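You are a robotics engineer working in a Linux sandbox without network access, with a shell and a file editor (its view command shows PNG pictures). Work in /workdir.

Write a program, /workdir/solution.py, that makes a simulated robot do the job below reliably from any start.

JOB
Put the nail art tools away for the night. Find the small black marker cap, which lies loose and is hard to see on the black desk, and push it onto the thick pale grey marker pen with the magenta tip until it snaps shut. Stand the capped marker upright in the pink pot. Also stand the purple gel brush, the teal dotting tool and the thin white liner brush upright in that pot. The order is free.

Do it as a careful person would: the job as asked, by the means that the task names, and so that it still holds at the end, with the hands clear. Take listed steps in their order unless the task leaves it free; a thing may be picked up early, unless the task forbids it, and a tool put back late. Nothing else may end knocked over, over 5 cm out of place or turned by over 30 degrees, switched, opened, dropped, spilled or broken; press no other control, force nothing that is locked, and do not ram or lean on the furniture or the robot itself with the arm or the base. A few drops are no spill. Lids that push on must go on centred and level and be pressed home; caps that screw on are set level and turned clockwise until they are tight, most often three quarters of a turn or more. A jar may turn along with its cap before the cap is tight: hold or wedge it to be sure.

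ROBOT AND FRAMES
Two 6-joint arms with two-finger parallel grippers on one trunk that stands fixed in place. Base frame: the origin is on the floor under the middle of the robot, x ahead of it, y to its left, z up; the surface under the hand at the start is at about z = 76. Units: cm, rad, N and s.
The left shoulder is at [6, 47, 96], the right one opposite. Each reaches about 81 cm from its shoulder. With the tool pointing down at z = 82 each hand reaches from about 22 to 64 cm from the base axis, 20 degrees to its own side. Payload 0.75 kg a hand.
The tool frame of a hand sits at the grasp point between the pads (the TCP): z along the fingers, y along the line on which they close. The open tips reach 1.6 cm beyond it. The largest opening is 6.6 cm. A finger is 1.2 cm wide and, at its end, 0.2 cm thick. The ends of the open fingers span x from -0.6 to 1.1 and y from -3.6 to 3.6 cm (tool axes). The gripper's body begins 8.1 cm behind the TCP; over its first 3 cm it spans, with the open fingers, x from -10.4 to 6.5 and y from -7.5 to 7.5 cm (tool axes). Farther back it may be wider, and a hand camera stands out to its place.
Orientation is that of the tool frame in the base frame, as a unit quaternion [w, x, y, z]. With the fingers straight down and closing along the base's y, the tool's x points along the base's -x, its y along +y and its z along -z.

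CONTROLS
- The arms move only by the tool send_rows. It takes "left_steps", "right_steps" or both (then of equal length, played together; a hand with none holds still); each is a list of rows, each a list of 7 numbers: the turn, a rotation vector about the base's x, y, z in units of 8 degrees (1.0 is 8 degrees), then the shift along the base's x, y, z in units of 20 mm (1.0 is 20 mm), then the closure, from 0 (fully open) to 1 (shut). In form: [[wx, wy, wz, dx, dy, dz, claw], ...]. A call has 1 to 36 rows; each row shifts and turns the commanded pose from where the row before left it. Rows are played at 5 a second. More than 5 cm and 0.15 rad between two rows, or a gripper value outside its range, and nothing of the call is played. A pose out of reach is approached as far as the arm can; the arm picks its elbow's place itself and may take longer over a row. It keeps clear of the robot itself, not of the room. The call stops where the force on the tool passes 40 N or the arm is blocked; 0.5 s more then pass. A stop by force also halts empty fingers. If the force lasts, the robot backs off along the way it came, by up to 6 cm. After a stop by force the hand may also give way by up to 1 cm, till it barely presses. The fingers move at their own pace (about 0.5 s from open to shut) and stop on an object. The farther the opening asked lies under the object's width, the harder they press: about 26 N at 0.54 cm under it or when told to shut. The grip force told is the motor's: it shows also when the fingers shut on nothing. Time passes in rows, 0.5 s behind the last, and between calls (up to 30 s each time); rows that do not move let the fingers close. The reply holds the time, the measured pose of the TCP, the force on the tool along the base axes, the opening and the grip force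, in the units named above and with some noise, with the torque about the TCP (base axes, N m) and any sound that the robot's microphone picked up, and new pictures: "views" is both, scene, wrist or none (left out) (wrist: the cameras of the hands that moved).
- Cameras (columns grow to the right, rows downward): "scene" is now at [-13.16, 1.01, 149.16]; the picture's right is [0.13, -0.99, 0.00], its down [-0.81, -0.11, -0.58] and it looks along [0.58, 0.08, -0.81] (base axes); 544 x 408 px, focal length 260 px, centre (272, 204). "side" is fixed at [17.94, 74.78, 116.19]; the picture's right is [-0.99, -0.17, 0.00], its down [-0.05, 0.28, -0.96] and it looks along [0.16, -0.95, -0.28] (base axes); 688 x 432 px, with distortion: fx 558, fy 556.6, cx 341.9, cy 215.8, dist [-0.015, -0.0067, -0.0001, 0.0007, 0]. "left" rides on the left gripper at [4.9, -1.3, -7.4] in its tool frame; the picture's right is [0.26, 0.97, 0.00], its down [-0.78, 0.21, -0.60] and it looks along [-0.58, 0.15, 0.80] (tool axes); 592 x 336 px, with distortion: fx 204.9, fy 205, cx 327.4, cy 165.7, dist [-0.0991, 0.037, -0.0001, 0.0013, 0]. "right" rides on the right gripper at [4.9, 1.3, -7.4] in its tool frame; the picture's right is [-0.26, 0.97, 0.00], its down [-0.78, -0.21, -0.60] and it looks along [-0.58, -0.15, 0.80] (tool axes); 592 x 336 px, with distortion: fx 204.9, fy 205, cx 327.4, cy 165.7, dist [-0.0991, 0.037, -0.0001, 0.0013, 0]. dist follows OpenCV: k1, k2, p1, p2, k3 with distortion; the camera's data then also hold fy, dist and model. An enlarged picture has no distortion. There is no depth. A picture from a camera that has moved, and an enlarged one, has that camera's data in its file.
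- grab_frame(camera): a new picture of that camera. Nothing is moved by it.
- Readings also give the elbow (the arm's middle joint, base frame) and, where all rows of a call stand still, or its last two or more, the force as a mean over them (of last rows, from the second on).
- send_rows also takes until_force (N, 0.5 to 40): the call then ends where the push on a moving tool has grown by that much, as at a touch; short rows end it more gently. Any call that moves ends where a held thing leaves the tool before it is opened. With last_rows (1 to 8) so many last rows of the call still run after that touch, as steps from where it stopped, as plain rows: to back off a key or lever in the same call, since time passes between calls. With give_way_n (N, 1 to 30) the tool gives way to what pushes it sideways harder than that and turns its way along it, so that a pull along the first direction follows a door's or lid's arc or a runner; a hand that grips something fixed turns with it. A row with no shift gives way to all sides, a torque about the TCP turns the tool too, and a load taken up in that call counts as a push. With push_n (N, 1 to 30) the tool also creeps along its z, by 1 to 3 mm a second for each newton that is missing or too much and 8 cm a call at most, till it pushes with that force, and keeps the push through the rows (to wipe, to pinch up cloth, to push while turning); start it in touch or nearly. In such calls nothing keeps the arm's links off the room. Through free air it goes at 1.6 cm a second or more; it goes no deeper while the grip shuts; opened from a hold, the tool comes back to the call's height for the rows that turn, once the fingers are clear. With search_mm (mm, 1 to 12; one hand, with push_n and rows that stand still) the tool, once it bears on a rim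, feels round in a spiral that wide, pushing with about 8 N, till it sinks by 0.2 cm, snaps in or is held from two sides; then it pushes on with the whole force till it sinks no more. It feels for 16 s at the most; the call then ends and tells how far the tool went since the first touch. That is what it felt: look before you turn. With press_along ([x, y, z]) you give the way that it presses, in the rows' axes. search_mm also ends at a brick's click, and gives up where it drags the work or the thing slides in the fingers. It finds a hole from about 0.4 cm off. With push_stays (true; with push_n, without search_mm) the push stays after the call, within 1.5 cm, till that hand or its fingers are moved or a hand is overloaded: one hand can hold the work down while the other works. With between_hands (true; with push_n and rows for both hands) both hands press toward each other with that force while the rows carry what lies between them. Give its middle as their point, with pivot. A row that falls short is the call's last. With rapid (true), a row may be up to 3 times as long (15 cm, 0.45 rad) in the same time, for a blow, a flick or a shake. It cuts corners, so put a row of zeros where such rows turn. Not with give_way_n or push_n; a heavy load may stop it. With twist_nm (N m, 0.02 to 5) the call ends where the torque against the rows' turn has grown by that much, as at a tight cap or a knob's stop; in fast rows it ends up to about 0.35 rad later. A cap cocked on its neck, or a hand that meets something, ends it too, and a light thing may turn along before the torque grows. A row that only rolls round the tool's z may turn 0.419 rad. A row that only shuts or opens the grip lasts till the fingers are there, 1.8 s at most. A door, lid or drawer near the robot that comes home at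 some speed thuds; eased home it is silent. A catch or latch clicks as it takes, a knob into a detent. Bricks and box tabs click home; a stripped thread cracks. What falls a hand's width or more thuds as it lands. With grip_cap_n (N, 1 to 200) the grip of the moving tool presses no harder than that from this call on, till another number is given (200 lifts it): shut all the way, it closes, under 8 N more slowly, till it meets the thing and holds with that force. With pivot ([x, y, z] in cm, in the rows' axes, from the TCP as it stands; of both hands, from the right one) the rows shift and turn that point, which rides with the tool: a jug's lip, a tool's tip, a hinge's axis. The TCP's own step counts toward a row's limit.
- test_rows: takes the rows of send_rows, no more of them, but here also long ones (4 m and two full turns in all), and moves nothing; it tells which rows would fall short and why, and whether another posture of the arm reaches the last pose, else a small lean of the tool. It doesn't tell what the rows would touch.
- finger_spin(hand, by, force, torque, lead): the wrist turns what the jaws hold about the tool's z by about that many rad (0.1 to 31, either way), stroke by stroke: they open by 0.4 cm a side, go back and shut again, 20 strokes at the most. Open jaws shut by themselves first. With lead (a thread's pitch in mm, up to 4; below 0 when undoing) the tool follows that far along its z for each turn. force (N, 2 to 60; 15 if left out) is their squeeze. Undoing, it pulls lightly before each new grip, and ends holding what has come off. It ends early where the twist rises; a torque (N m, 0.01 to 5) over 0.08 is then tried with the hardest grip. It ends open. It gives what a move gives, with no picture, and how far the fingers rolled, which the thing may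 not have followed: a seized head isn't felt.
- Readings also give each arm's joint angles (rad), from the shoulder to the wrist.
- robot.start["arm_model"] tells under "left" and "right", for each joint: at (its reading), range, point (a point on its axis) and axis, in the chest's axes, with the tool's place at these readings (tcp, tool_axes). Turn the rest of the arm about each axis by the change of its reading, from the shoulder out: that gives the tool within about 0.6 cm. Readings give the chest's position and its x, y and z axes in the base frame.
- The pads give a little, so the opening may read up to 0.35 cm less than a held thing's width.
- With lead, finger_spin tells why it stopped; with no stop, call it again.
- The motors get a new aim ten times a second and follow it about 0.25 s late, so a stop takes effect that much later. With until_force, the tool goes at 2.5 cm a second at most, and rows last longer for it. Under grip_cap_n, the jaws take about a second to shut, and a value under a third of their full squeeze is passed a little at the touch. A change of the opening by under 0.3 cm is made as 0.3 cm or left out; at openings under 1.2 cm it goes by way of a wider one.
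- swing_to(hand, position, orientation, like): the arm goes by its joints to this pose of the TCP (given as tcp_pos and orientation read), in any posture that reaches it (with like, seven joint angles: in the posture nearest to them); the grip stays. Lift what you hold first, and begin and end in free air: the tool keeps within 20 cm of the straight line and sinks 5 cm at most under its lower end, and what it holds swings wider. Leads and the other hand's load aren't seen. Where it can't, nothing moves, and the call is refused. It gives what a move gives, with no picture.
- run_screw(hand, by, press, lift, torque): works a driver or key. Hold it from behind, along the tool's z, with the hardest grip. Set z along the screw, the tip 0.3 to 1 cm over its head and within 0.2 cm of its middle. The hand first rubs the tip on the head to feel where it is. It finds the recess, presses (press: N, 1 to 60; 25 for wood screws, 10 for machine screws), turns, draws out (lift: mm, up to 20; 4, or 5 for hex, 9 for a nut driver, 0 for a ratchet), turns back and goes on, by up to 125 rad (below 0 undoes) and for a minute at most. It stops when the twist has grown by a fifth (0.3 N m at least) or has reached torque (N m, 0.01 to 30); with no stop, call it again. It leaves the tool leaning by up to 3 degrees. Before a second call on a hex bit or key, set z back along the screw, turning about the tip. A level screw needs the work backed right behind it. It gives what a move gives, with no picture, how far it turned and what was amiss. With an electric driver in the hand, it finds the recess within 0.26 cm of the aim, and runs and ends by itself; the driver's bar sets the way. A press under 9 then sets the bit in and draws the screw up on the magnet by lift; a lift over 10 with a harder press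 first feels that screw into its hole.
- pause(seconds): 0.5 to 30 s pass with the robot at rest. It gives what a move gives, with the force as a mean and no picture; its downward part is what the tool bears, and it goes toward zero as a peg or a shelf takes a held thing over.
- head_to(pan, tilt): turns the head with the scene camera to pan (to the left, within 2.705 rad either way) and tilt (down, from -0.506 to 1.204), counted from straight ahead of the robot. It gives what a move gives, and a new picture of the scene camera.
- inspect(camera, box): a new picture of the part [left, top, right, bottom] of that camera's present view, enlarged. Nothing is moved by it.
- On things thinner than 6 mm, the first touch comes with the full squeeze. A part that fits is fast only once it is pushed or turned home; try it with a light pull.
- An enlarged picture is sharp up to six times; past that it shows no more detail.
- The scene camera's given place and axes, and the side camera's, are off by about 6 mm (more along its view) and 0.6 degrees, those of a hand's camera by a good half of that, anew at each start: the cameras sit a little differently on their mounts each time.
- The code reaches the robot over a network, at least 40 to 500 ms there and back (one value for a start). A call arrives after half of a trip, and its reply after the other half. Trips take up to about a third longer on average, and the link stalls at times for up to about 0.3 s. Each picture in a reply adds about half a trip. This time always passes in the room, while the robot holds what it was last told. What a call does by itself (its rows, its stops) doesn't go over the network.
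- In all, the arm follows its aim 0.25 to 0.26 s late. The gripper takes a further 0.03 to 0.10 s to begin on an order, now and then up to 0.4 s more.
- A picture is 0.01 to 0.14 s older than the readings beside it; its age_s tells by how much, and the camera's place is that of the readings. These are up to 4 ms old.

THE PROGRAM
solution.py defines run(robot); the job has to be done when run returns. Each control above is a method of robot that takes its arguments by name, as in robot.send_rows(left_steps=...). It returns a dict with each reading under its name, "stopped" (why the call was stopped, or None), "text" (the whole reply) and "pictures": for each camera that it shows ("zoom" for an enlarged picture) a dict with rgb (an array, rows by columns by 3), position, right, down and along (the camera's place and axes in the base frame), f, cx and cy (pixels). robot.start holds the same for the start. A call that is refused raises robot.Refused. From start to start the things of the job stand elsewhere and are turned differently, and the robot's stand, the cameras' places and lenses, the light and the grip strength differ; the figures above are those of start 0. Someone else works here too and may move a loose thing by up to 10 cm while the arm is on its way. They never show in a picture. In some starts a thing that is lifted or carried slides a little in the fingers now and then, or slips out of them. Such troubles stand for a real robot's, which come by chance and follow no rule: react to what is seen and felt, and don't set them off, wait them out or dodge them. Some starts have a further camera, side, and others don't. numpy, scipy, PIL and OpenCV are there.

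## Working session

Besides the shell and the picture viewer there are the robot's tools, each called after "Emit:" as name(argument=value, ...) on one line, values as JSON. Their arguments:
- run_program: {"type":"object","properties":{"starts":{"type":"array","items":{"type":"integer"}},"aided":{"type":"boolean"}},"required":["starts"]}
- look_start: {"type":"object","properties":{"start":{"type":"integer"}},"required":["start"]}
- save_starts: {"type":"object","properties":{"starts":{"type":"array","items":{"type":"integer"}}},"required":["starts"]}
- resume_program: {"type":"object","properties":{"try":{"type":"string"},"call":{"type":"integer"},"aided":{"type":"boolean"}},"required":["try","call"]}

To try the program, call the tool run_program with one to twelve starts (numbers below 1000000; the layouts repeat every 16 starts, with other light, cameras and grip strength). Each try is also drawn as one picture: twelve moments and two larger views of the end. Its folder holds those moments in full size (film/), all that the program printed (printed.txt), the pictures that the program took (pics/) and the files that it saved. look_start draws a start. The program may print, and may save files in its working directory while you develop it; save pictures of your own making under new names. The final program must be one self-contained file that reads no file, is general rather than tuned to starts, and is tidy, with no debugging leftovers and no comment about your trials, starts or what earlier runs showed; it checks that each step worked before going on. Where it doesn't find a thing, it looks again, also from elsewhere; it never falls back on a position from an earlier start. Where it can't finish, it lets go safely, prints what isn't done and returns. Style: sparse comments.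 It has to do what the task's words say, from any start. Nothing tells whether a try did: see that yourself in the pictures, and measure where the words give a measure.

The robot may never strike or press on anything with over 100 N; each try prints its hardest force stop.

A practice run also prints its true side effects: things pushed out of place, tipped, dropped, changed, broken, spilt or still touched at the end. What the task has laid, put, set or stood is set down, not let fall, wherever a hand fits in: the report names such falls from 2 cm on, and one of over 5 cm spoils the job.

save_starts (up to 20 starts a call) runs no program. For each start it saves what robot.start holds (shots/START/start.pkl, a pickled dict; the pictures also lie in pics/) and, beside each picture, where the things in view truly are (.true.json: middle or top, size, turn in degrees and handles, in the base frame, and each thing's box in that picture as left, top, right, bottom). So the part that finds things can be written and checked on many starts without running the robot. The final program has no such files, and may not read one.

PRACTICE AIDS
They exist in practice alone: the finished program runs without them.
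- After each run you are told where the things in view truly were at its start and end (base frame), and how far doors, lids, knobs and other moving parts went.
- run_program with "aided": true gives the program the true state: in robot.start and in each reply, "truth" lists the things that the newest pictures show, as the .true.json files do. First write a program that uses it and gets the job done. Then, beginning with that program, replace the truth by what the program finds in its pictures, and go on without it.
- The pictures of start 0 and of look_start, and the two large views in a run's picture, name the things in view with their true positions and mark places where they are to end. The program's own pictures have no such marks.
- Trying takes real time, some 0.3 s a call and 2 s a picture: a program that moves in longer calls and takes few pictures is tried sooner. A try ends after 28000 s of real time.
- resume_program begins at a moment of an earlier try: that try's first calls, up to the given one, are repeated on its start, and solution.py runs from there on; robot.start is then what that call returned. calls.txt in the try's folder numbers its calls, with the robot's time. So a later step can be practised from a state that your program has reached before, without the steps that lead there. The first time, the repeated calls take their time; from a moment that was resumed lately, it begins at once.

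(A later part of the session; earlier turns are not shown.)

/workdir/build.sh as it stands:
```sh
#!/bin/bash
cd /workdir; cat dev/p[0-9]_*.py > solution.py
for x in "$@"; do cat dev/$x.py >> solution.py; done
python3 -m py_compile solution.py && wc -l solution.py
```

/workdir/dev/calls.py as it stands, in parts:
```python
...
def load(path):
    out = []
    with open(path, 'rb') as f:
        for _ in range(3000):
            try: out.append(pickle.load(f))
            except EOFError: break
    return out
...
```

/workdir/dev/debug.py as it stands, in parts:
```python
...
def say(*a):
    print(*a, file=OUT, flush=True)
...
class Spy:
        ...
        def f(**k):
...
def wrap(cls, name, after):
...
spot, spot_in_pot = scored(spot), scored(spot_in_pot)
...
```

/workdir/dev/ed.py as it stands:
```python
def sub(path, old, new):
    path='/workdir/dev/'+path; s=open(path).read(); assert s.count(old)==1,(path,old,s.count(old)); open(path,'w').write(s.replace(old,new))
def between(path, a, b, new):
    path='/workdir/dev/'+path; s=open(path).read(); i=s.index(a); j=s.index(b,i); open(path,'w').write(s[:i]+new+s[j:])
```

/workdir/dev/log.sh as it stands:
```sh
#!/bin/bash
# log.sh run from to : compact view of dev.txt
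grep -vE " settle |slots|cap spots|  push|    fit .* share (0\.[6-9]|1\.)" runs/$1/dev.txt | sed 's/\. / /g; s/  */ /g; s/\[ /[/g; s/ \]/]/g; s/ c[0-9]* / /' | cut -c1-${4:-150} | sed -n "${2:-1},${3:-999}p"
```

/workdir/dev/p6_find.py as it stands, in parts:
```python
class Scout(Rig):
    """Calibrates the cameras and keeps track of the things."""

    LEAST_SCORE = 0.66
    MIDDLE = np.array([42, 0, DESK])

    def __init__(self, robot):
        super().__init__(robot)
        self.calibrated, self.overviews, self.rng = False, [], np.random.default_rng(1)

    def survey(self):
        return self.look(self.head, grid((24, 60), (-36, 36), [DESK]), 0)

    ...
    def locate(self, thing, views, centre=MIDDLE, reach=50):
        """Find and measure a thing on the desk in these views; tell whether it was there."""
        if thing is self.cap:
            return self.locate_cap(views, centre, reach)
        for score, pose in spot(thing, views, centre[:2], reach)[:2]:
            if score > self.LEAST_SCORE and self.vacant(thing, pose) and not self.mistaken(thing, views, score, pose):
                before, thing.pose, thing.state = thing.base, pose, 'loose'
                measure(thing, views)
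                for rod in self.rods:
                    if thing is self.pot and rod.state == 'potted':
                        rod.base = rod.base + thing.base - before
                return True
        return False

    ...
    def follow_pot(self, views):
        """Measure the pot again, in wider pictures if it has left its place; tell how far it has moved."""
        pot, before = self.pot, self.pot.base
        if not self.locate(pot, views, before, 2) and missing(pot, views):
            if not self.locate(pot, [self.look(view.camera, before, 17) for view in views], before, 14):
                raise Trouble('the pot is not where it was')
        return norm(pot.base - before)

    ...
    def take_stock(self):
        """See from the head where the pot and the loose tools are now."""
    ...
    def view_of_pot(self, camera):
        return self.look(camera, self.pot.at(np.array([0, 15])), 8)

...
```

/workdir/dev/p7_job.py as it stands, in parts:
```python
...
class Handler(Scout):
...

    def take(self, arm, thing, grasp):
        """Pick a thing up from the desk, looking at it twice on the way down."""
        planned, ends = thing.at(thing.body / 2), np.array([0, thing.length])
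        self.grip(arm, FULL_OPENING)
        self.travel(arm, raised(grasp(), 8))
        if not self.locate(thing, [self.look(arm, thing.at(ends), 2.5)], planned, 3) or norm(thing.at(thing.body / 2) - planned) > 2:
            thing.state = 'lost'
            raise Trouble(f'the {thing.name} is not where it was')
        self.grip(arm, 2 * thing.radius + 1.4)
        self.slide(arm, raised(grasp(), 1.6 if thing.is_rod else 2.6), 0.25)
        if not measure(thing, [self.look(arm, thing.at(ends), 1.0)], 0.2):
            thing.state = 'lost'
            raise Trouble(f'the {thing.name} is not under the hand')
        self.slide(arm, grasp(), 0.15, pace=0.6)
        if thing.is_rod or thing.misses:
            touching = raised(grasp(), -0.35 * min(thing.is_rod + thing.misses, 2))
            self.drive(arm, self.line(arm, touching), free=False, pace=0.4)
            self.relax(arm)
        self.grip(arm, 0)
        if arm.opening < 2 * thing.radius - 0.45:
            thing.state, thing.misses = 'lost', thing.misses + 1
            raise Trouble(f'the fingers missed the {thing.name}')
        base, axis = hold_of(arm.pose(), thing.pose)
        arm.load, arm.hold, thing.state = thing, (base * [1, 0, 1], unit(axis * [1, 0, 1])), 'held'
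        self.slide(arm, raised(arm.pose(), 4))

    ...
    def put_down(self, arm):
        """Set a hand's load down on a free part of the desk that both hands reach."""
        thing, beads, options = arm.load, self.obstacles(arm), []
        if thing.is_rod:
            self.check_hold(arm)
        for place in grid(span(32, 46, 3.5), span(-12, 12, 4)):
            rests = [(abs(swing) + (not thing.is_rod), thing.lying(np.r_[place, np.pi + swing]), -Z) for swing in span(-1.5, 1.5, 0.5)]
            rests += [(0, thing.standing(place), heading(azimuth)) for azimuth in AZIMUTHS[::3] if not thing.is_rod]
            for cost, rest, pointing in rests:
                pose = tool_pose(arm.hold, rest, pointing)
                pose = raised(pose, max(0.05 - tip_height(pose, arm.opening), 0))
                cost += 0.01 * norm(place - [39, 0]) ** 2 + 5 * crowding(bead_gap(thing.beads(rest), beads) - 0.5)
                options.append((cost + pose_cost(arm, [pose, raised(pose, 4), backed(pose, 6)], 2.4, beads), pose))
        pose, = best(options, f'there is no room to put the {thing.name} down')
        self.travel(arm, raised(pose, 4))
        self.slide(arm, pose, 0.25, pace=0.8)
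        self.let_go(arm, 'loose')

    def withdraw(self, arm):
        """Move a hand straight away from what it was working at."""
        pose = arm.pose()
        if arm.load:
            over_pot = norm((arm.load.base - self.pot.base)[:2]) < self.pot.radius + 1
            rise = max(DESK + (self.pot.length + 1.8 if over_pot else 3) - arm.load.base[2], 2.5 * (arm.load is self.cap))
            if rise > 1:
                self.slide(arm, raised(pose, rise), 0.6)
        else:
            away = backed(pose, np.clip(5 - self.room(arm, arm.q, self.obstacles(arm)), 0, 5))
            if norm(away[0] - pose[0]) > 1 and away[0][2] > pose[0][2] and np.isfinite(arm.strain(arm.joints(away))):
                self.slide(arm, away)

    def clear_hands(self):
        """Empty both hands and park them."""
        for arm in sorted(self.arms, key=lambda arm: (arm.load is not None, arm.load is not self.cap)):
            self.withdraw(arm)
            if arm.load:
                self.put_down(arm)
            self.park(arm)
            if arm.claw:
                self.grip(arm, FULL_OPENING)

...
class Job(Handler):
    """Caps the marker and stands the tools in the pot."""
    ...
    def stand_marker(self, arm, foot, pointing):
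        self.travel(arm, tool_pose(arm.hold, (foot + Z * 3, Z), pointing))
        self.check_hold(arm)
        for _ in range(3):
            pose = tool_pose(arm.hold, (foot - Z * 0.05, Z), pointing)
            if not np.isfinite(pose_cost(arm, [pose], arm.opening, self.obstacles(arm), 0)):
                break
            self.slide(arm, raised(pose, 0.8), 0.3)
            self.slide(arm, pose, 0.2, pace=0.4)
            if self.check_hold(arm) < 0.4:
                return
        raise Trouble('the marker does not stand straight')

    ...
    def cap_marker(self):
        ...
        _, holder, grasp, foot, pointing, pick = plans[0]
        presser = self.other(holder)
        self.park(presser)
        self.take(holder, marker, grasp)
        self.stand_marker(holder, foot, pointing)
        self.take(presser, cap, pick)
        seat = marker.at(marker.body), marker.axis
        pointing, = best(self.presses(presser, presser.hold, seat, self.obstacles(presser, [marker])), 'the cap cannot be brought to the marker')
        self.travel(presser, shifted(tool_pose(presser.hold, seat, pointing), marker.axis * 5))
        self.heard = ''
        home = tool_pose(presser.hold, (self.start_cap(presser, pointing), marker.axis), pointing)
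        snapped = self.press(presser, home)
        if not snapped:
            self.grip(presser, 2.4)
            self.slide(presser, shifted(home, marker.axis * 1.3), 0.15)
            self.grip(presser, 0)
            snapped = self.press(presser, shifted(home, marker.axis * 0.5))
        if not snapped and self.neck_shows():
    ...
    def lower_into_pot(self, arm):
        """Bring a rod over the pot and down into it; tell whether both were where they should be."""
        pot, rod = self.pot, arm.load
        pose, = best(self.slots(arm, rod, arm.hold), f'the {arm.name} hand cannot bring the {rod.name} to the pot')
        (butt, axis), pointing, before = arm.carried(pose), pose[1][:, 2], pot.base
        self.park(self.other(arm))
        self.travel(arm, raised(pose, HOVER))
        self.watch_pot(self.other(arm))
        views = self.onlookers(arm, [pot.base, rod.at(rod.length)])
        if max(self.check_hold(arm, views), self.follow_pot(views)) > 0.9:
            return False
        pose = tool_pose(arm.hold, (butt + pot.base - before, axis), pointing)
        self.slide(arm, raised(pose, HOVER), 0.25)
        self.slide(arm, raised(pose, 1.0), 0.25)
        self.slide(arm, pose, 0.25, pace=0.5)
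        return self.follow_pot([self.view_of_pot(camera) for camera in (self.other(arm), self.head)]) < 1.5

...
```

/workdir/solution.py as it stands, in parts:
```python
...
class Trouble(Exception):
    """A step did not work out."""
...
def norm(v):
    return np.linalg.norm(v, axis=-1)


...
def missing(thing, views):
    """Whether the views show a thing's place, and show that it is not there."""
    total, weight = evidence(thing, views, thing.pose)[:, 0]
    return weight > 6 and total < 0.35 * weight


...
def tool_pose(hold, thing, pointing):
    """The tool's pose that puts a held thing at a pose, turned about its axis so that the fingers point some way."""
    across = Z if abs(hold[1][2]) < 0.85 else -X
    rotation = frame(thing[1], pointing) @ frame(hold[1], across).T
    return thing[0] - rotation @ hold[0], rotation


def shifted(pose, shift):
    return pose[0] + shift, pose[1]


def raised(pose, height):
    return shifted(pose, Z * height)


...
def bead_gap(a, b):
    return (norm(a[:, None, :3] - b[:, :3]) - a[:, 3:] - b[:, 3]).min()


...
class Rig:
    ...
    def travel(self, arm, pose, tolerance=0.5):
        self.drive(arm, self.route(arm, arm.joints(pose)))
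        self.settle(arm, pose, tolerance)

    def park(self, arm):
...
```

View /workdir/v/m.png

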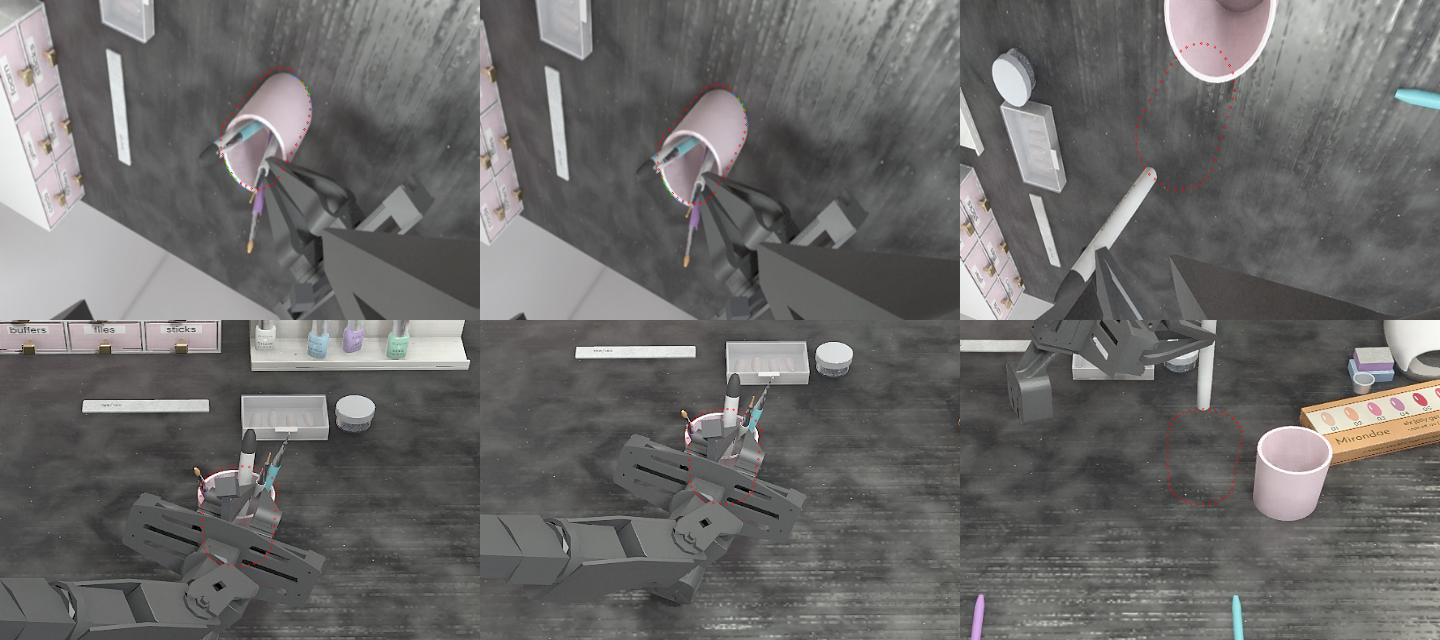

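```bash
cd /workdir && cp -r dev /tmp/dev_032 && python3 - <<'EOF'
import sys
sys.path.insert(0,'dev')
from ed import *
sub('p6_find.py', '''    LEAST_SCORE = 0.66
''', '')
sub('p6_find.py', '''        for score, pose in spot(thing, views, centre[:2], reach)[:2]:
            if score > self.LEAST_SCORE and self.vacant''', '''        least = 0.55 if thing is self.pot else 0.66
        for score, pose in spot(thing, views, centre[:2], reach)[:2]:
            if score > least and self.vacant''')
sub('p6_find.py', '''in wider pictures if it has left its place; tell how far it has moved."""''',
    '''in wider pictures if it has left its place; tell how far it has moved (inf if it is gone)."""''')
sub('p6_find.py', '''                raise Trouble('the pot is not where it was')
''', '''                return np.inf
''')
sub('p7_job.py', '''    def take(self, arm, thing, grasp):
''', '''    def track_pot(self, views):
        """Follow the pot; where that fails, lift the hands out of the view with their loads and look again."""
        moved = self.follow_pot(views)
        if np.isinf(moved):
            self.pot.state = 'lost'
            for arm in self.arms_in_turn():
                self.withdraw(arm)
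                self.park(arm)
            self.take_stock()
        return moved

    def mind_pot(self):
        """Follow the pot if the head sees that it has left its place; tell how far it has moved."""
        views = [self.view_of_pot(self.head)]
        return self.track_pot(views) if missing(self.pot, views) else 0

    def expect_room(self, arm, pose):
        moved = self.mind_pot()
        beads = np.concatenate([thing.beads() for thing in self.things.values() if thing is self.pot or thing.state == 'potted'])
        if np.isinf(moved) or moved > 1 and bead_gap(arm.beads(pose, 2.4), beads) < 2:
            raise Trouble('the pot has been moved')

    def approach(self, arm, pose, offset):
        """Go to an offset from a pose, looking before and after whether the pot has been put in the way."""
        self.expect_room(arm, pose)
        self.travel(arm, shifted(pose, offset))
        self.expect_room(arm, pose)

    def take(self, arm, thing, grasp):
''')
sub('p7_job.py', '''        self.travel(arm, raised(grasp(), 8))
''', '''        self.approach(arm, grasp(), Z * 8)
''')
sub('p7_job.py', '''        self.travel(arm, raised(pose, 4))
''', '''        self.approach(arm, pose, Z * 4)
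''')
sub('p7_job.py', '''            over_pot = norm((arm.load.base - self.pot.base)[:2]) < self.pot.radius + 1
''', '''            over_pot = self.pot.state == 'lost' or norm((arm.load.base - self.pot.base)[:2]) < self.pot.radius + 1
''')
sub('p7_job.py', '''    def clear_hands(self):
        """Empty both hands and park them."""
        for arm in sorted(self.arms, key=lambda arm: (arm.load is not None, arm.load is not self.cap)):
''', '''    def arms_in_turn(self):
        """The arms in the order in which they can leave: an empty one first, and the cap before the marker."""
        return sorted(self.arms, key=lambda arm: (arm.load is not None, arm.load is not self.cap))

    def clear_hands(self):
        """Empty both hands and park them."""
        for arm in self.arms_in_turn():
''')
sub('p7_job.py', '''        self.travel(arm, tool_pose(arm.hold, (foot + Z * 3, Z), pointing))
''', '''        self.approach(arm, tool_pose(arm.hold, (foot, Z), pointing), Z * 3)
''')
sub('p7_job.py', '''        self.travel(presser, shifted(tool_pose(presser.hold, seat, pointing), marker.axis * 5))
''', '''        self.approach(presser, tool_pose(presser.hold, seat, pointing), marker.axis * 5)
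''')
sub('p7_job.py', '''self.follow_pot(views)) > 0.9''', '''self.track_pot(views)) > 0.9''')
sub('p7_job.py', '''        return self.follow_pot([self.view_of_pot(camera)''', '''        return self.track_pot([self.view_of_pot(camera)''')
sub('p7_job.py', '''            self.withdraw(arm)
            if self.lower_into_pot(arm):
''', '''            self.withdraw(arm)
            self.mind_pot()
            if self.lower_into_pot(arm):
''')
open('dev/debug.py','a').write('''
wrap(Job, 'track_pot', lambda s, r, views: f'{r:.2f}' if r > 0.6 else None)
wrap(Job, 'mind_pot', lambda s, r: f'{r:.2f}' if r else None)
''')
EOF
grep -n LEAST_SCORE dev/*.py; tail -25 dev/debug.py | cut -c1-160; ./build.sh state debug; python3 -m pyflakes solution.py 2>&1 | head -5
```

```text
dev/sol_023.py:1090:    LEAST_SCORE = 0.66
dev/sol_023.py:1123:            if score > self.LEAST_SCORE and self.vacant(thing, pose) and not self.mistaken(thing, views, score, pose):
def draw(v, thing, pose):
    im = (255 * (np.clip(v.rgb, 0, 255) / 255) ** .6).astype(np.uint8)[..., ::-1].copy(); e = Edges(v, thing, pose, .1)
    s, o, _ = outline(v, thing, pose)
    for p in v.project(pose[0] + np.outer(s, pose[1]) + o): cv2.circle(im, tuple(np.clip(p, -9, 999).astype(int).tolist()), 1, (0, 0, 255))
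    for p, m in zip(e.pixels, e.misfit(pose)): cv2.circle(im, tuple(p.astype(int).tolist()), 1, (0, 255, 0) if abs(m) < 2.5 else (255, 128, 0))
    LOG.append(0); cv2.imwrite(f'fit_{SPY.n:03d}_{len(LOG):03d}_{thing.name[:3]}_{v.camera.name}.jpg', im)
_run = run
def run(robot):
    global SPY
    SPY = Spy(robot)
    try: _run(SPY)
    except Exception: say(traceback.format_exc()); print('EXCEPTION')
    pickle.dump(STATES, open('states.pkl', 'wb'))
    say('calls', SPY.n, 'time', SPY.t, 'cpu', time.process_time())
_route = Rig.route
def route(s, arm, target):
    try: return _route(s, arm, target)
    except Trouble:
        beads = s.obstacles(arm)
        say('   no route', s.robot.n, [f.name for f in traceback.extract_stack()[-4:-1]], arm.name, arm.pose()[0], arm.pose()[1][:, 2], arm.pose(target)[0], arm
Rig.route = route
wrap(Scout, 'watch_pot', lambda s, r, arm: f'{arm.name} tcp {arm.pose()[0]} eye {arm.placed(arm.q)[0]} room {s.room(arm, arm.q, s.obstacles(arm)):.1f}')

wrap(Job, 'track_pot', lambda s, r, views: f'{r:.2f}' if r > 0.6 else None)
wrap(Job, 'mind_pot', lambda s, r: f'{r:.2f}' if r else None)
1905 solution.py
python3.13: No module named pyflakes
```

```bash
cd /workdir && cat > dev/lose.py <<'EOF'

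# ================= development only: pretend that the pot is not found
import random
LOSE = {'n': 0, 'at': {random.choice([3, 4, 5, 6, 7, 8]), random.randint(10, 40)}, 'now': False}
_mind, _track, _follow = Job.mind_pot, Job.track_pot, Scout.follow_pot
def tick():
    LOSE['n'] += 1
    if LOSE['n'] in LOSE['at']:
        say('  PRETEND', SPY.n, [f.name for f in traceback.extract_stack()[-9:-2] if f.name != 'g'])
        return True
def mind(s):
    if tick():
        LOSE['now'] = True
        return _track(s, [])
    return _mind(s)
def track(s, views):
    LOSE['now'] = bool(tick())
    return _track(s, views)
def follow(s, views):
    if LOSE['now']:
        LOSE['now'] = False
        return np.inf
    return _follow(s, views)
Job.mind_pot, Job.track_pot, Scout.follow_pot = mind, track, follow
EOF
./build.sh state debug lose
```

```text
1929 solution.py
```

Emit:
run_program(starts=[83,84,85,86,87,88,89,90], aided=true)

```text
start 83: the program ran to its end; ended at 708 s after 381 calls; force stops 0; side effects: none; picture: runs/033_start83/film.png
truly, at the start (base frame, cm): marker pen middle [39.1, -5.0, 76.6], turned -90.0 degrees; brush pot middle [54.2, 0.9, 79.8], turned 56.0 degrees; gel brush middle [30.9, 3.0, 76.4], turned -90.0 degrees; dotting tool middle [30.7, -19.0, 76.4], turned -90.0 degrees; liner brush middle [45.7, 7.0, 76.4], turned -90.0 degrees; marker cap middle [45.0, -18.0, 77.1], turned -90.0 degrees; gel polish box lid middle [61.4, -35.8, 77.9], turned to -0.0 degrees (shut 0.0, open 150.0); gel polish box middle [61.6, -35.7, 76.9], turned -72.0 degrees; jar lid middle [72.0, -15.0, 78.1], turned -90.0 degrees; glitter jar middle [72.0, -15.0, 77.1], turned -90.0 degrees; nail tip case lid middle [71.9, -8.0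, 77.9], turned to -0.0 degrees (shut 0.0, open 115.0); false nail tip middle [72.0, -8.8, 76.4], turned 4.0 degrees; nail tip case middle [72.0, -8.0, 76.9], turned -90.0 degrees; nail buffer middle [70.8, -35.2, 77.9], turned -87.0 degrees
truly, at the end (base frame, cm): marker pen middle [56.1, 0.1, 82.3], turned 75.0 degrees; brush pot middle [54.2, 0.9, 79.8], turned 56.0 degrees; gel brush middle [56.0, 2.4, 83.3], turned -70.0 degrees; dotting tool middle [53.9, 3.4, 83.5], turned 29.0 degrees; liner brush middle [52.3, -0.7, 83.5], turned -25.0 degrees; gel polish box lid middle [61.4, -35.8, 77.9], turned to -0.0 degrees (shut 0.0, open 150.0); gel polish box middle [61.6, -35.7, 76.9], turned -72.0 degrees; gel polish bottle middle [54.5, -57.7, 78.0], turned -46.0 degrees; marker cap middle [57.2, -0.3, 87.5], turned 71.0 degrees; mixing cup middle [67.9, -33.9, 76.8], turned -90.0 degrees; swatch stick middle [57.0, -57.9, 76.2], turned -64.0 degrees
truly, parts that move: gel polish box lid turns from 0 (shut) to 150 (open) degrees: -0 at the start, -0 to -0 on the way, -0 at the end; nail tip case lid turns from 0 (shut) to 115 (open) degrees: -0 at the start, -0 to -0 on the way, -0 at the end
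Setback: the pot has been moved.
Setback: the gel brush is not under the hand.
Setback: the gel brush slipped out.
The marker is capped and all four tools stand in the pot.

start 84: the program ran to its end; ended at 638 s after 376 calls; force stops 0; side effects: none; picture: runs/033_start84/film.png
truly, at the start (base frame, cm): marker pen middle [39.1, 0.0, 76.6], turned -90.0 degrees; brush pot middle [53.6, -2.2, 79.8], turned -3.0 degrees; gel brush middle [30.9, 8.0, 76.4], turned -90.0 degrees; dotting tool middle [30.7, -14.0, 76.4], turned -90.0 degrees; liner brush middle [45.7, 12.0, 76.4], turned -90.0 degrees; marker cap middle [45.0, -13.0, 77.1], turned -90.0 degrees; gel polish box lid middle [61.4, -30.8, 77.9], turned to -0.0 degrees (shut 0.0, open 150.0); gel polish box middle [61.6, -30.7, 76.9], turned -72.0 degrees; mixing cup middle [67.9, -28.9, 76.8], turned -90.0 degrees; nail buffer middle [70.8, -30.2, 77.9], turned -87.0 degrees; nail buffer middle [70.4, -30.1, 76.6], turned -86.0 degrees; jar lid middle [72.0, -10.0, 78.1], turned -90.0 degrees; gel polish bottle middle [54.5, -52.7, 78.0], turned -46.0 degrees
truly, at the end (base frame, cm): marker pen middle [55.7, -2.3, 82.3], turned 119.0 degrees; brush pot middle [53.6, -2.2, 79.8], turned -3.0 degrees; gel brush middle [52.8, 0.1, 83.3], turned 0.0 degrees; dotting tool middle [54.9, -4.3, 83.5], turned 20.0 degrees; liner brush middle [51.4, -3.5, 83.5], turned -19.0 degrees; gel polish box lid middle [61.4, -30.8, 77.9], turned to -0.0 degrees (shut 0.0, open 150.0); gel polish bottle middle [54.5, -52.7, 78.0], turned -46.0 degrees; gel polish box middle [61.6, -30.7, 76.9], turned -72.0 degrees; swatch stick middle [57.0, -52.9, 76.2], turned -64.0 degrees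; marker cap middle [56.7, -2.3, 87.6], turned -97.0 degrees; mixing cup middle [67.9, -28.9, 76.8], turned -90.0 degrees; brush cap middle [56.6, -58.6, 76.8], turned 16.0 degrees
truly, parts that move: gel polish box lid turns from 0 (shut) to 150 (open) degrees: -0 at the start, -0 to -0 on the way, -0 at the end; nail tip case lid turns from 0 (shut) to 115 (open) degrees: -0 at the start, -0 to -0 on the way, -0 at the end
Setback: the pot has been moved.
Setback: the pot has been moved.
The liner brush was let go inside the pot, but is hidden there.
The marker is capped and all four tools stand in the pot.

start 85: the program ran to its end; ended at 619 s after 388 calls; force stops 0; side effects: none; picture: runs/033_start85/film.png
truly, at the start (base frame, cm): marker pen middle [39.1, 5.0, 76.6], turned -90.0 degrees; brush pot middle [51.6, 3.0, 79.8], turned 72.0 degrees; gel brush middle [30.9, 13.0, 76.4], turned -90.0 degrees; dotting tool middle [30.7, -9.0, 76.4], turned -90.0 degrees; liner brush middle [45.7, 17.0, 76.4], turned -90.0 degrees; marker cap middle [45.0, -8.0, 77.1], turned -90.0 degrees; gel polish box lid middle [61.4, -25.8, 77.9], turned to -0.0 degrees (shut 0.0, open 150.0); gel polish box middle [61.6, -25.7, 76.9], turned -72.0 degrees; mixing cup middle [67.9, -23.9, 76.8], turned -90.0 degrees
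truly, at the end (base frame, cm): marker pen middle [49.5, 3.0, 82.3], turned 107.0 degrees; brush pot middle [51.6, 3.0, 79.8], turned 72.0 degrees; gel brush middle [54.0, 3.2, 83.3], turned -4.0 degrees; dotting tool middle [52.4, 5.4, 83.5], turned 37.0 degrees; liner brush middle [52.6, 0.7, 83.5], turned 2.0 degrees; gel polish bottle middle [54.5, -47.7, 78.0], turned -46.0 degrees; marker cap middle [48.4, 3.0, 87.5], turned -48.0 degrees; gel polish box lid middle [61.4, -25.8, 77.9], turned to -0.0 degrees (shut 0.0, open 150.0); swatch stick middle [57.0, -47.9, 76.2], turned -64.0 degrees; gel polish box middle [61.6, -25.7, 76.9], turned -72.0 degrees; brush cap middle [56.6, -53.6, 76.8], turned 16.0 degrees
truly, parts that move: gel polish box lid turns from 0 (shut) to 150 (open) degrees: -0 at the start, -0 to -0 on the way, -0 at the end; nail tip case lid turns from 0 (shut) to 115 (open) degrees: -0 at the start, -0 to -0 on the way, -0 at the end
Setback: the pot has been moved.
Setback: the pot has been moved.
Setback: the marker is not under the hand.
Setback: the pot has been moved.
The marker is capped and all four tools stand in the pot.

start 86: the program ran to its end; ended at 1751 s after 822 calls; force stops 0; side effects: brush pot tipped; brush pot was pushed out of place; picture: runs/033_start86/film.png
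truly, at the start (base frame, cm): marker pen middle [39.1, -5.0, 76.6], turned -90.0 degrees; brush pot middle [53.9, -1.0, 79.8], turned -20.0 degrees; gel brush middle [30.9, 3.0, 76.4], turned -90.0 degrees; dotting tool middle [30.7, -19.0, 76.4], turned -90.0 degrees; liner brush middle [45.7, 7.0, 76.4], turned -90.0 degrees; marker cap middle [45.0, -18.0, 77.1], turned -90.0 degrees
truly, at the end (base frame, cm): marker pen middle [38.3, 2.9, 76.6], turned -63.0 degrees; brush pot middle [46.8, -1.5, 79.1], turned -80.0 degrees; gel brush middle [40.4, -3.2, 76.6], turned 94.0 degrees; dotting tool middle [40.9, -1.5, 76.6], turned -84.0 degrees; liner brush middle [40.5, -2.3, 76.6], turned -82.0 degrees; gel polish box lid middle [61.4, -35.8, 77.9], turned to -0.0 degrees (shut 0.0, open 150.0); gel polish box middle [61.6, -35.7, 76.9], turned -72.0 degrees; gel polish bottle middle [54.5, -57.7, 78.0], turned -46.0 degrees; marker cap middle [33.6, 0.4, 76.6], turned 117.0 degrees; swatch stick middle [57.0, -57.9, 76.2], turned -64.0 degrees; mixing cup middle [67.9, -33.8, 76.8], turned -90.0 degrees
truly, parts that move: gel polish box lid turns from 0 (shut) to 150 (open) degrees: -0 at the start, -0 to -0 on the way, -0 at the end; nail tip case lid turns from 0 (shut) to 115 (open) degrees: -0 at the start, -0 to -0 on the way, -0 at the end; ten second key slides from 0 (shut) to 2 (open) mm: -0 at the start, -0 to -0 on the way, -0 at the end; thirty second key slides from 0 (shut) to 2 (open) mm: -0 at the start, -0 to -0 on the way, -0 at the end; small cards drawer slides from 0 (shut) to 115 (open) mm: 0 at the start, 0 to 0 on the way, 0 at the end
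Setback: the pot has been moved.
Setback: the marker slipped out.
Setback: the pot has been moved.
Setback: the cap does not go over the neck.
Setback: the right hand is held up.
Setback: the pot is not to be seen.
Setback: the pot has been moved.
Setback: the pot is not to be seen.
Setback: the pot is not to be seen.
Not done: stand the marker in the pot.

start 87: the program ran to its end; ended at 598 s after 372 calls; force stops 0; side effects: none; picture: runs/033_start87/film.png
truly, at the start (base frame, cm): marker pen middle [39.1, 5.0, 76.6], turned -90.0 degrees; brush pot middle [47.6, -1.1, 79.8], turned 18.0 degrees; gel brush middle [30.9, 13.0, 76.4], turned -90.0 degrees; dotting tool middle [30.7, -9.0, 76.4], turned -90.0 degrees; liner brush middle [45.7, 17.0, 76.4], turned -90.0 degrees; marker cap middle [45.0, -8.0, 77.1], turned -90.0 degrees
truly, at the end (base frame, cm): marker pen middle [30.6, 4.7, 76.6], turned -97.0 degrees; brush pot middle [47.6, -1.1, 79.8], turned 18.0 degrees; gel brush middle [50.0, -1.4, 83.3], turned 2.0 degrees; dotting tool middle [49.1, -3.2, 83.5], turned 27.0 degrees; liner brush middle [49.1, 0.9, 83.5], turned 3.0 degrees; gel polish bottle middle [54.5, -47.7, 78.0], turned -46.0 degrees; marker cap middle [25.3, 5.3, 76.6], turned -97.0 degrees; gel polish box lid middle [61.4, -25.8, 77.9], turned to -0.0 degrees (shut 0.0, open 150.0); swatch stick middle [57.0, -47.9, 76.2], turned -64.0 degrees; gel polish box middle [61.6, -25.7, 76.9], turned -72.0 degrees; brush cap middle [56.6, -53.6, 76.8], turned 16.0 degrees
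truly, parts that move: gel polish box lid turns from 0 (shut) to 150 (open) degrees: -0 at the start, -0 to -0 on the way, -0 at the end; nail tip case lid turns from 0 (shut) to 115 (open) degrees: -0 at the start, -0 to -0 on the way, -0 at the end
Setback: the pot has been moved.
Setback: the pot has been moved.
Setback: the pot has been moved.
Setback: the pot has been moved.
Setback: the marker slipped out.
Setback: the marker is not where it was.
Setback: the marker is not where it was.
Setback: the marker is not where it was.
Setback: the marker is not where it was.
Setback: the marker is not where it was.
Not done: stand the marker in the pot.

start 88: the program ran to its end; ended at 568 s after 328 calls; force stops 0; side effects: none; picture: runs/033_start88/film.png
truly, at the start (base frame, cm): marker pen middle [39.1, 10.0, 76.6], turned -90.0 degrees; brush pot middle [53.7, -3.5, 79.8], turned -113.0 degrees; gel brush middle [30.9, 18.0, 76.4], turned -90.0 degrees; dotting tool middle [30.7, -4.0, 76.4], turned -90.0 degrees; liner brush middle [45.7, 22.0, 76.4], turned -90.0 degrees; marker cap middle [45.0, -3.0, 77.1], turned -90.0 degrees; gel polish box lid middle [61.4, -20.8, 77.9], turned to -0.0 degrees (shut 0.0, open 150.0); gel polish box middle [61.6, -20.7, 76.9], turned -72.0 degrees; mixing cup middle [67.9, -18.8, 76.8], turned -90.0 degrees; gel polish bottle middle [54.5, -42.7, 78.0], turned -46.0 degrees
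truly, at the end (base frame, cm): marker pen middle [55.5, -4.2, 82.3], turned 72.0 degrees; brush pot middle [53.7, -3.5, 79.8], turned -113.0 degrees; gel brush middle [54.7, -1.2, 83.3], turned 2.0 degrees; dotting tool middle [53.5, -6.0, 83.6], turned 0.0 degrees; liner brush middle [51.2, -3.1, 83.5], turned -62.0 degrees; gel polish bottle middle [54.5, -42.7, 78.0], turned -46.0 degrees; swatch stick middle [57.0, -42.9, 76.2], turned -64.0 degrees; brush cap middle [56.6, -48.6, 76.8], turned 16.0 degrees; gel polish box lid middle [61.4, -20.8, 77.9], turned to -0.0 degrees (shut 0.0, open 150.0); marker cap middle [56.6, -4.6, 87.5], turned 89.0 degrees; gel polish box middle [61.6, -20.7, 76.9], turned -72.0 degrees
truly, parts that move: gel polish box lid turns from 0 (shut) to 150 (open) degrees: -0 at the start, -0 to -0 on the way, -0 at the end; nail tip case lid turns from 0 (shut) to 115 (open) degrees: -0 at the start, -0 to -0 on the way, -0 at the end; ten second key slides from 0 (shut) to 2 (open) mm: -0 at the start, -0 to -0 on the way, -0 at the end; thirty second key slides from 0 (shut) to 2 (open) mm: -0 at the start, -0 to -0 on the way, -0 at the end; sixty second key slides from 0 (shut) to 2 (open) mm: -0 at the start, -0 to -0 on the way, -0 at the end; low heat key slides from 0 (shut) to 2 (open) mm: -0 at the start, -0 to -0 on the way, -0 at the end
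Setback: the pot has been moved.
The liner brush was let go inside the pot, but is hidden there.
The marker is capped and all four tools stand in the pot.

start 89: the program ran to its end; ended at 540 s after 339 calls; force stops 0; side effects: none; picture: runs/033_start89/film.png
truly, at the start (base frame, cm): marker pen middle [39.1, 5.0, 76.6], turned -90.0 degrees; brush pot middle [54.2, -5.2, 79.8], turned 176.0 degrees; gel brush middle [30.9, 13.0, 76.4], turned -90.0 degrees; dotting tool middle [30.7, -9.0, 76.4], turned -90.0 degrees; liner brush middle [45.7, 17.0, 76.4], turned -90.0 degrees; marker cap middle [45.0, -8.0, 77.1], turned -90.0 degrees
truly, at the end (base frame, cm): marker pen middle [52.6, -4.0, 82.3], turned 139.0 degrees; brush pot middle [54.2, -5.2, 79.8], turned 176.0 degrees; gel brush middle [55.9, -5.5, 82.4], turned -14.0 degrees; dotting tool middle [55.3, -3.0, 83.5], turned 16.0 degrees; liner brush middle [54.8, -7.7, 83.5], turned -20.0 degrees; gel polish bottle middle [54.5, -47.7, 78.0], turned -46.0 degrees; swatch stick middle [57.0, -47.9, 76.2], turned -64.0 degrees; gel polish box lid middle [61.4, -25.8, 77.9], turned to -0.0 degrees (shut 0.0, open 150.0); marker cap middle [51.7, -3.2, 87.5], turned -86.0 degrees; gel polish box middle [61.6, -25.7, 76.9], turned -72.0 degrees; brush cap middle [56.6, -53.6, 76.8], turned 16.0 degrees
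truly, parts that move: gel polish box lid turns from 0 (shut) to 150 (open) degrees: -0 at the start, -0 to -0 on the way, -0 at the end; nail tip case lid turns from 0 (shut) to 115 (open) degrees: -0 at the start, -0 to -0 on the way, -0 at the end; ten second key slides from 0 (shut) to 2 (open) mm: -0 at the start, -0 to -0 on the way, -0 at the end; thirty second key slides from 0 (shut) to 2 (open) mm: -0 at the start, -0 to -0 on the way, -0 at the end; sixty second key slides from 0 (shut) to 2 (open) mm: -0 at the start, -0 to -0 on the way, -0 at the end
Setback: the marker is not under the hand.
Setback: the cap has to be moved first.
Setback: the pot has been moved.
Setback: the marker has to be moved first.
The marker is capped and all four tools stand in the pot.

start 90: the program ran to its end; ended at 558 s after 355 calls; force stops 0; side effects: none; picture: runs/033_start90/film.png
truly, at the start (base frame, cm): marker pen middle [39.1, -5.0, 76.6], turned -90.0 degrees; brush pot middle [53.8, -3.5, 79.8], turned 52.0 degrees; gel brush middle [30.9, 3.0, 76.4], turned -90.0 degrees; dotting tool middle [30.7, -19.0, 76.4], turned -90.0 degrees; liner brush middle [45.7, 7.0, 76.4], turned -90.0 degrees; marker cap middle [45.0, -18.0, 77.1], turned -90.0 degrees; gel polish box lid middle [61.4, -35.8, 77.9], turned to -0.0 degrees (shut 0.0, open 150.0); gel polish box middle [61.6, -35.7, 76.9], turned -72.0 degrees; mixing cup middle [67.9, -33.8, 76.8], turned -90.0 degrees; jar lid middle [72.0, -15.0, 78.1], turned -90.0 degrees
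truly, at the end (base frame, cm): marker pen middle [55.8, -4.2, 82.3], turned 69.0 degrees; brush pot middle [53.8, -3.5, 79.8], turned 52.0 degrees; gel brush middle [55.4, -1.5, 83.3], turned -11.0 degrees; dotting tool middle [52.2, -5.5, 83.4], turned 12.0 degrees; liner brush middle [53.4, -1.1, 83.6], turned -1.0 degrees; gel polish box lid middle [61.4, -35.8, 77.9], turned to -0.0 degrees (shut 0.0, open 150.0); gel polish box middle [61.6, -35.7, 76.9], turned -72.0 degrees; marker cap middle [56.8, -4.6, 87.6], turned 84.0 degrees; gel polish bottle middle [54.5, -57.7, 78.0], turned -46.0 degrees; mixing cup middle [67.9, -33.8, 76.8], turned -90.0 degrees; swatch stick middle [57.0, -57.9, 76.2], turned -64.0 degrees
truly, parts that move: gel polish box lid turns from 0 (shut) to 150 (open) degrees: -0 at the start, -0 to -0 on the way, -0 at the end; nail tip case lid turns from 0 (shut) to 115 (open) degrees: -0 at the start, -0 to -0 on the way, -0 at the end
Setback: the pot has been moved.
Setback: the pot has been moved.
The marker is capped and all four tools stand in the pot.
```

```bash
cd /workdir && dev/log.sh 033_start86 1 999 150 | grep -vE "locate_in_pot|locate True .* pot |sight_mouth|watch_pot" | sed -n 14,75p
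```

```text
 fit cap share 0.35 x [0.09 0.05 -0.07] [1 -3.] [-2 4.]
[46-46] t133 locate True [0.83 0.54] cap [44.91 -18.07 77.1] ax [0 0 1.] d [-0.09 -0.07 0] tilt 0
[38-46] t133 find_cap cap [44.91 -18.07 77.1] ax [0 0 1.] d [-0.09 -0.07 0] tilt 0
[48-48] t137 plan_capping 16 cost 5.3 left foot [38 -4 76.] point [-0 -1 0.] pick [1.75 0.25]
[54-54] t149 locate True [0.91 0.65] marker [38.88 -5.16 76.58] ax [-1 -0 0.] d [-0.22 -0.16 -0.02] tilt 90
[60-61] t162 grip left 0 -> 1.1
[48-62] t165 take left marker [38.83 -5.01 79.55] ax [-1 -0 0.01] d [-0.17 -0.11 -0.05] tilt 90 grasp [8.2 0.44 0.05] hold [-6.97 -0 4.74] [0.9 0 -0.4
 PRETEND 65 ['run', 'work', 'put_away', 'cap_marker', 'stand_marker', 'approach', 'expect_room']
[65-68] t182 track_pot inf
[68-71] t182 check_hold 0.38 marker [31.23 30.57 100.49] ax [-0.39 0.9 0.16] d [-0.07 -0.23 -0.01] tilt 81 hold [-6.9 0.11 4.92] [0.91 -0.02 -0.41]
[75-75] t191 locate False [0.53 0.25] pot
 fit pot share 0.57 x [0.95 0.26]
[74-76] t191 mind_pot 0.06
[77-79] t201 let_go left loose
[68-79] t201 put_down left
[83-83] t207 plan_capping 16 cost 4.9 left foot [38 -4 76.] point [-0 -1 0.] pick [1.75 0.25]
[89-89] t221 locate True [0.91 0.66] marker [34.74 -3.89 76.58] ax [-1 0 0.] d [-0.26 -0.19 -0.02] tilt 90
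[97-98] t237 grip left 0 -> 1.1
 STOP 99 stopped in row 7 (left hand): the held thing left the tool; the commanded pose is now the measured one
[83-99] take TROUBLE the marker slipped out
[104-104] t248 locate True [0.69 0.63] marker [34.17 -6.98 76.58] ax [-1 0 0.] d [-0.23 -0.08 -0.02] tilt 90
[105-105] t248 plan_capping 16 cost 4.8 left foot [38 -4 76.] point [-0 -1 0.] pick [1.75 0.25]
[111-111] t264 locate False [] pot
[112-112] t264 locate False [0.21 0.17] pot
[111-114] t269 track_pot inf
[110-114] t269 mind_pot inf
[105-114] take TROUBLE the pot has been moved
[121-121] t280 locate True [0.89 0.7] gel brush [30.76 3.01 76.4] ax [-1 0 0.] d [-0.14 0.01 0] tilt 90
[127-128] t293 grip right 0 -> 0.7
[115-129] t295 take right gel brush [30.74 2.99 80.1] ax [-1 0.01 0] d [-0.26 -0.01 0] tilt 90 grasp [9.2 0.3 0] hold [-8.4 -0 4.06] [0.96 0 -0.29]
[129-130] t295 mind_pot 0.06
[135-136] t309 check_hold 1.95 gel brush [56.11 -1.02 92.03] ax [0.01 -0.03 1] d [-0.19 -0.12 0.13] tilt 2 hold [-7.69 0.12 5.87] [0.88 0 -0.47]
 PRETEND 136 ['_run_code', '<module>', 'run', 'run', 'work', 'put_away', 'stand_in_pot']
[136-139] t319 track_pot inf
[144-145] t331 check_hold 0.44 gel brush [55.96 -1.24 92.21] ax [0.17 -0.01 0.99] d [-0.04 -0.14 0.11] tilt 10 hold [-7.49 0.09 6.26] [0.86 0 -0.5]
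[151-153] t347 let_go right potted
 fit pot share 0.59 x [-0.01 -0.13]
[169-169] t370 locate True [0.93 0.9] dotting tool [30.6 -19.02 76.4] ax [-1 -0 0.] d [-0.2 -0.02 0] tilt 90
[177-178] t386 grip right 0 -> 0.7
[163-179] t388 take right dotting tool [30.62 -19.03 80.57] ax [-1 -0.01 -0.01] d [-0.28 -0.03 -0.03] tilt 91 grasp [9.2 0.22 0.05] hold [-8.38 -0 3.5
[185-186] t402 check_hold 0.31 dotting tool [54.22 1.16 92.33] ax [0.08 0.17 0.98] d [-0.08 -0.04 0.03] tilt 11 hold [-8.43 0.05 3.71] [0.97 0.01 -0.2
[195-195] t417 locate False [0.53 0.53] pot
[195-197] t423 let_go right potted
 fit pot share 0.59 x [-0.12 -0.11]
[213-213] t449 locate True [0.58 0.53] liner brush [45.52 6.82 76.4] ax [-1 -0 0.] d [-0.18 -0.18 0] tilt 90
[219-220] t462 grip left 0 -> 0.7
[207-221] t465 take left liner brush [45.55 6.76 80.29] ax [-1 0 -0.] d [-0.25 -0.14 -0.11] tilt 90 grasp [9.2 0.38 0] hold [-8.18 0 4.75] [0.93 0 -0.
[226-227] t478 check_hold 0.18 liner brush [53.81 -3.43 92.15] ax [0.05 -0.18 0.98] d [-0.29 -0.23 -0.05] tilt 11 hold [-8.22 0.17 4.73] [0.93 -0.02 -
[235-237] t498 let_go left potted
 fit pot share 0.59 x [-0.08 -0.11]
[251-251] t511 plan_capping 20 cost 5.9 left foot [38 0 76.] point [-0.17 -0.98 0] pick [1.75 0.25]
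[257-257] t530 locate True [0.91 0.69] marker [34.11 -7.08 76.58] ax [-1 0 0.] d [-0.29 -0.18 -0.02] tilt 90
[263-264] t544 grip left 0 -> 1.07
[251-265] t546 take left marker [34.12 -7.07 80.46] ax [-1 -0 0.] d [-0.28 -0.17 -0.04] tilt 90 grasp [8.2 0.44 0.1] hold [-7.03 0 4.72] [0.9 0 -0.43]
[268-271] t552 check_hold 0.24 marker [38.1 -0.07 84.84] ax [-0.01 -0 1] d [-0.1 -0.17 -0.16] tilt 1 hold [-6.98 -0.16 4.89] [0.9 0 -0.43]
[273-276] t558 check_hold 0.12 marker [38.05 -0.14 82.08] ax [-0 0.01 1] d [-0.05 -0.24 -0.12] tilt 0 hold [-6.89 -0.18 4.97] [0.9 0.01 -0.43]
 fit cap share 0.40 x [0.03 -0.03]
[282-282] t567 locate True [0.86 0.39] cap [44.76 -18.03 77.1] ax [0 0 1.] d [-0.24 -0.03 0] tilt 0
[286-287] t578 grip right 0 -> 1.1
[276-288] t581 take right cap [44.74 -18.18 81.03] ax [-0 0 1.] d [-0.16 -0.08 -0.07] tilt 0 grasp [1.75 0.25] hold [0.5 -0 1.82] [-0.25 0 -0.97]
[294-295] t590 sight_seat [-0.16 0.13 0.19] cap [37.88 0.03 89.74] ax [-0 0 1.] d [-0.12 0.03 -0.06] tilt 0
[292-449] start_cap TROUBLE the cap does not go over the neck
```

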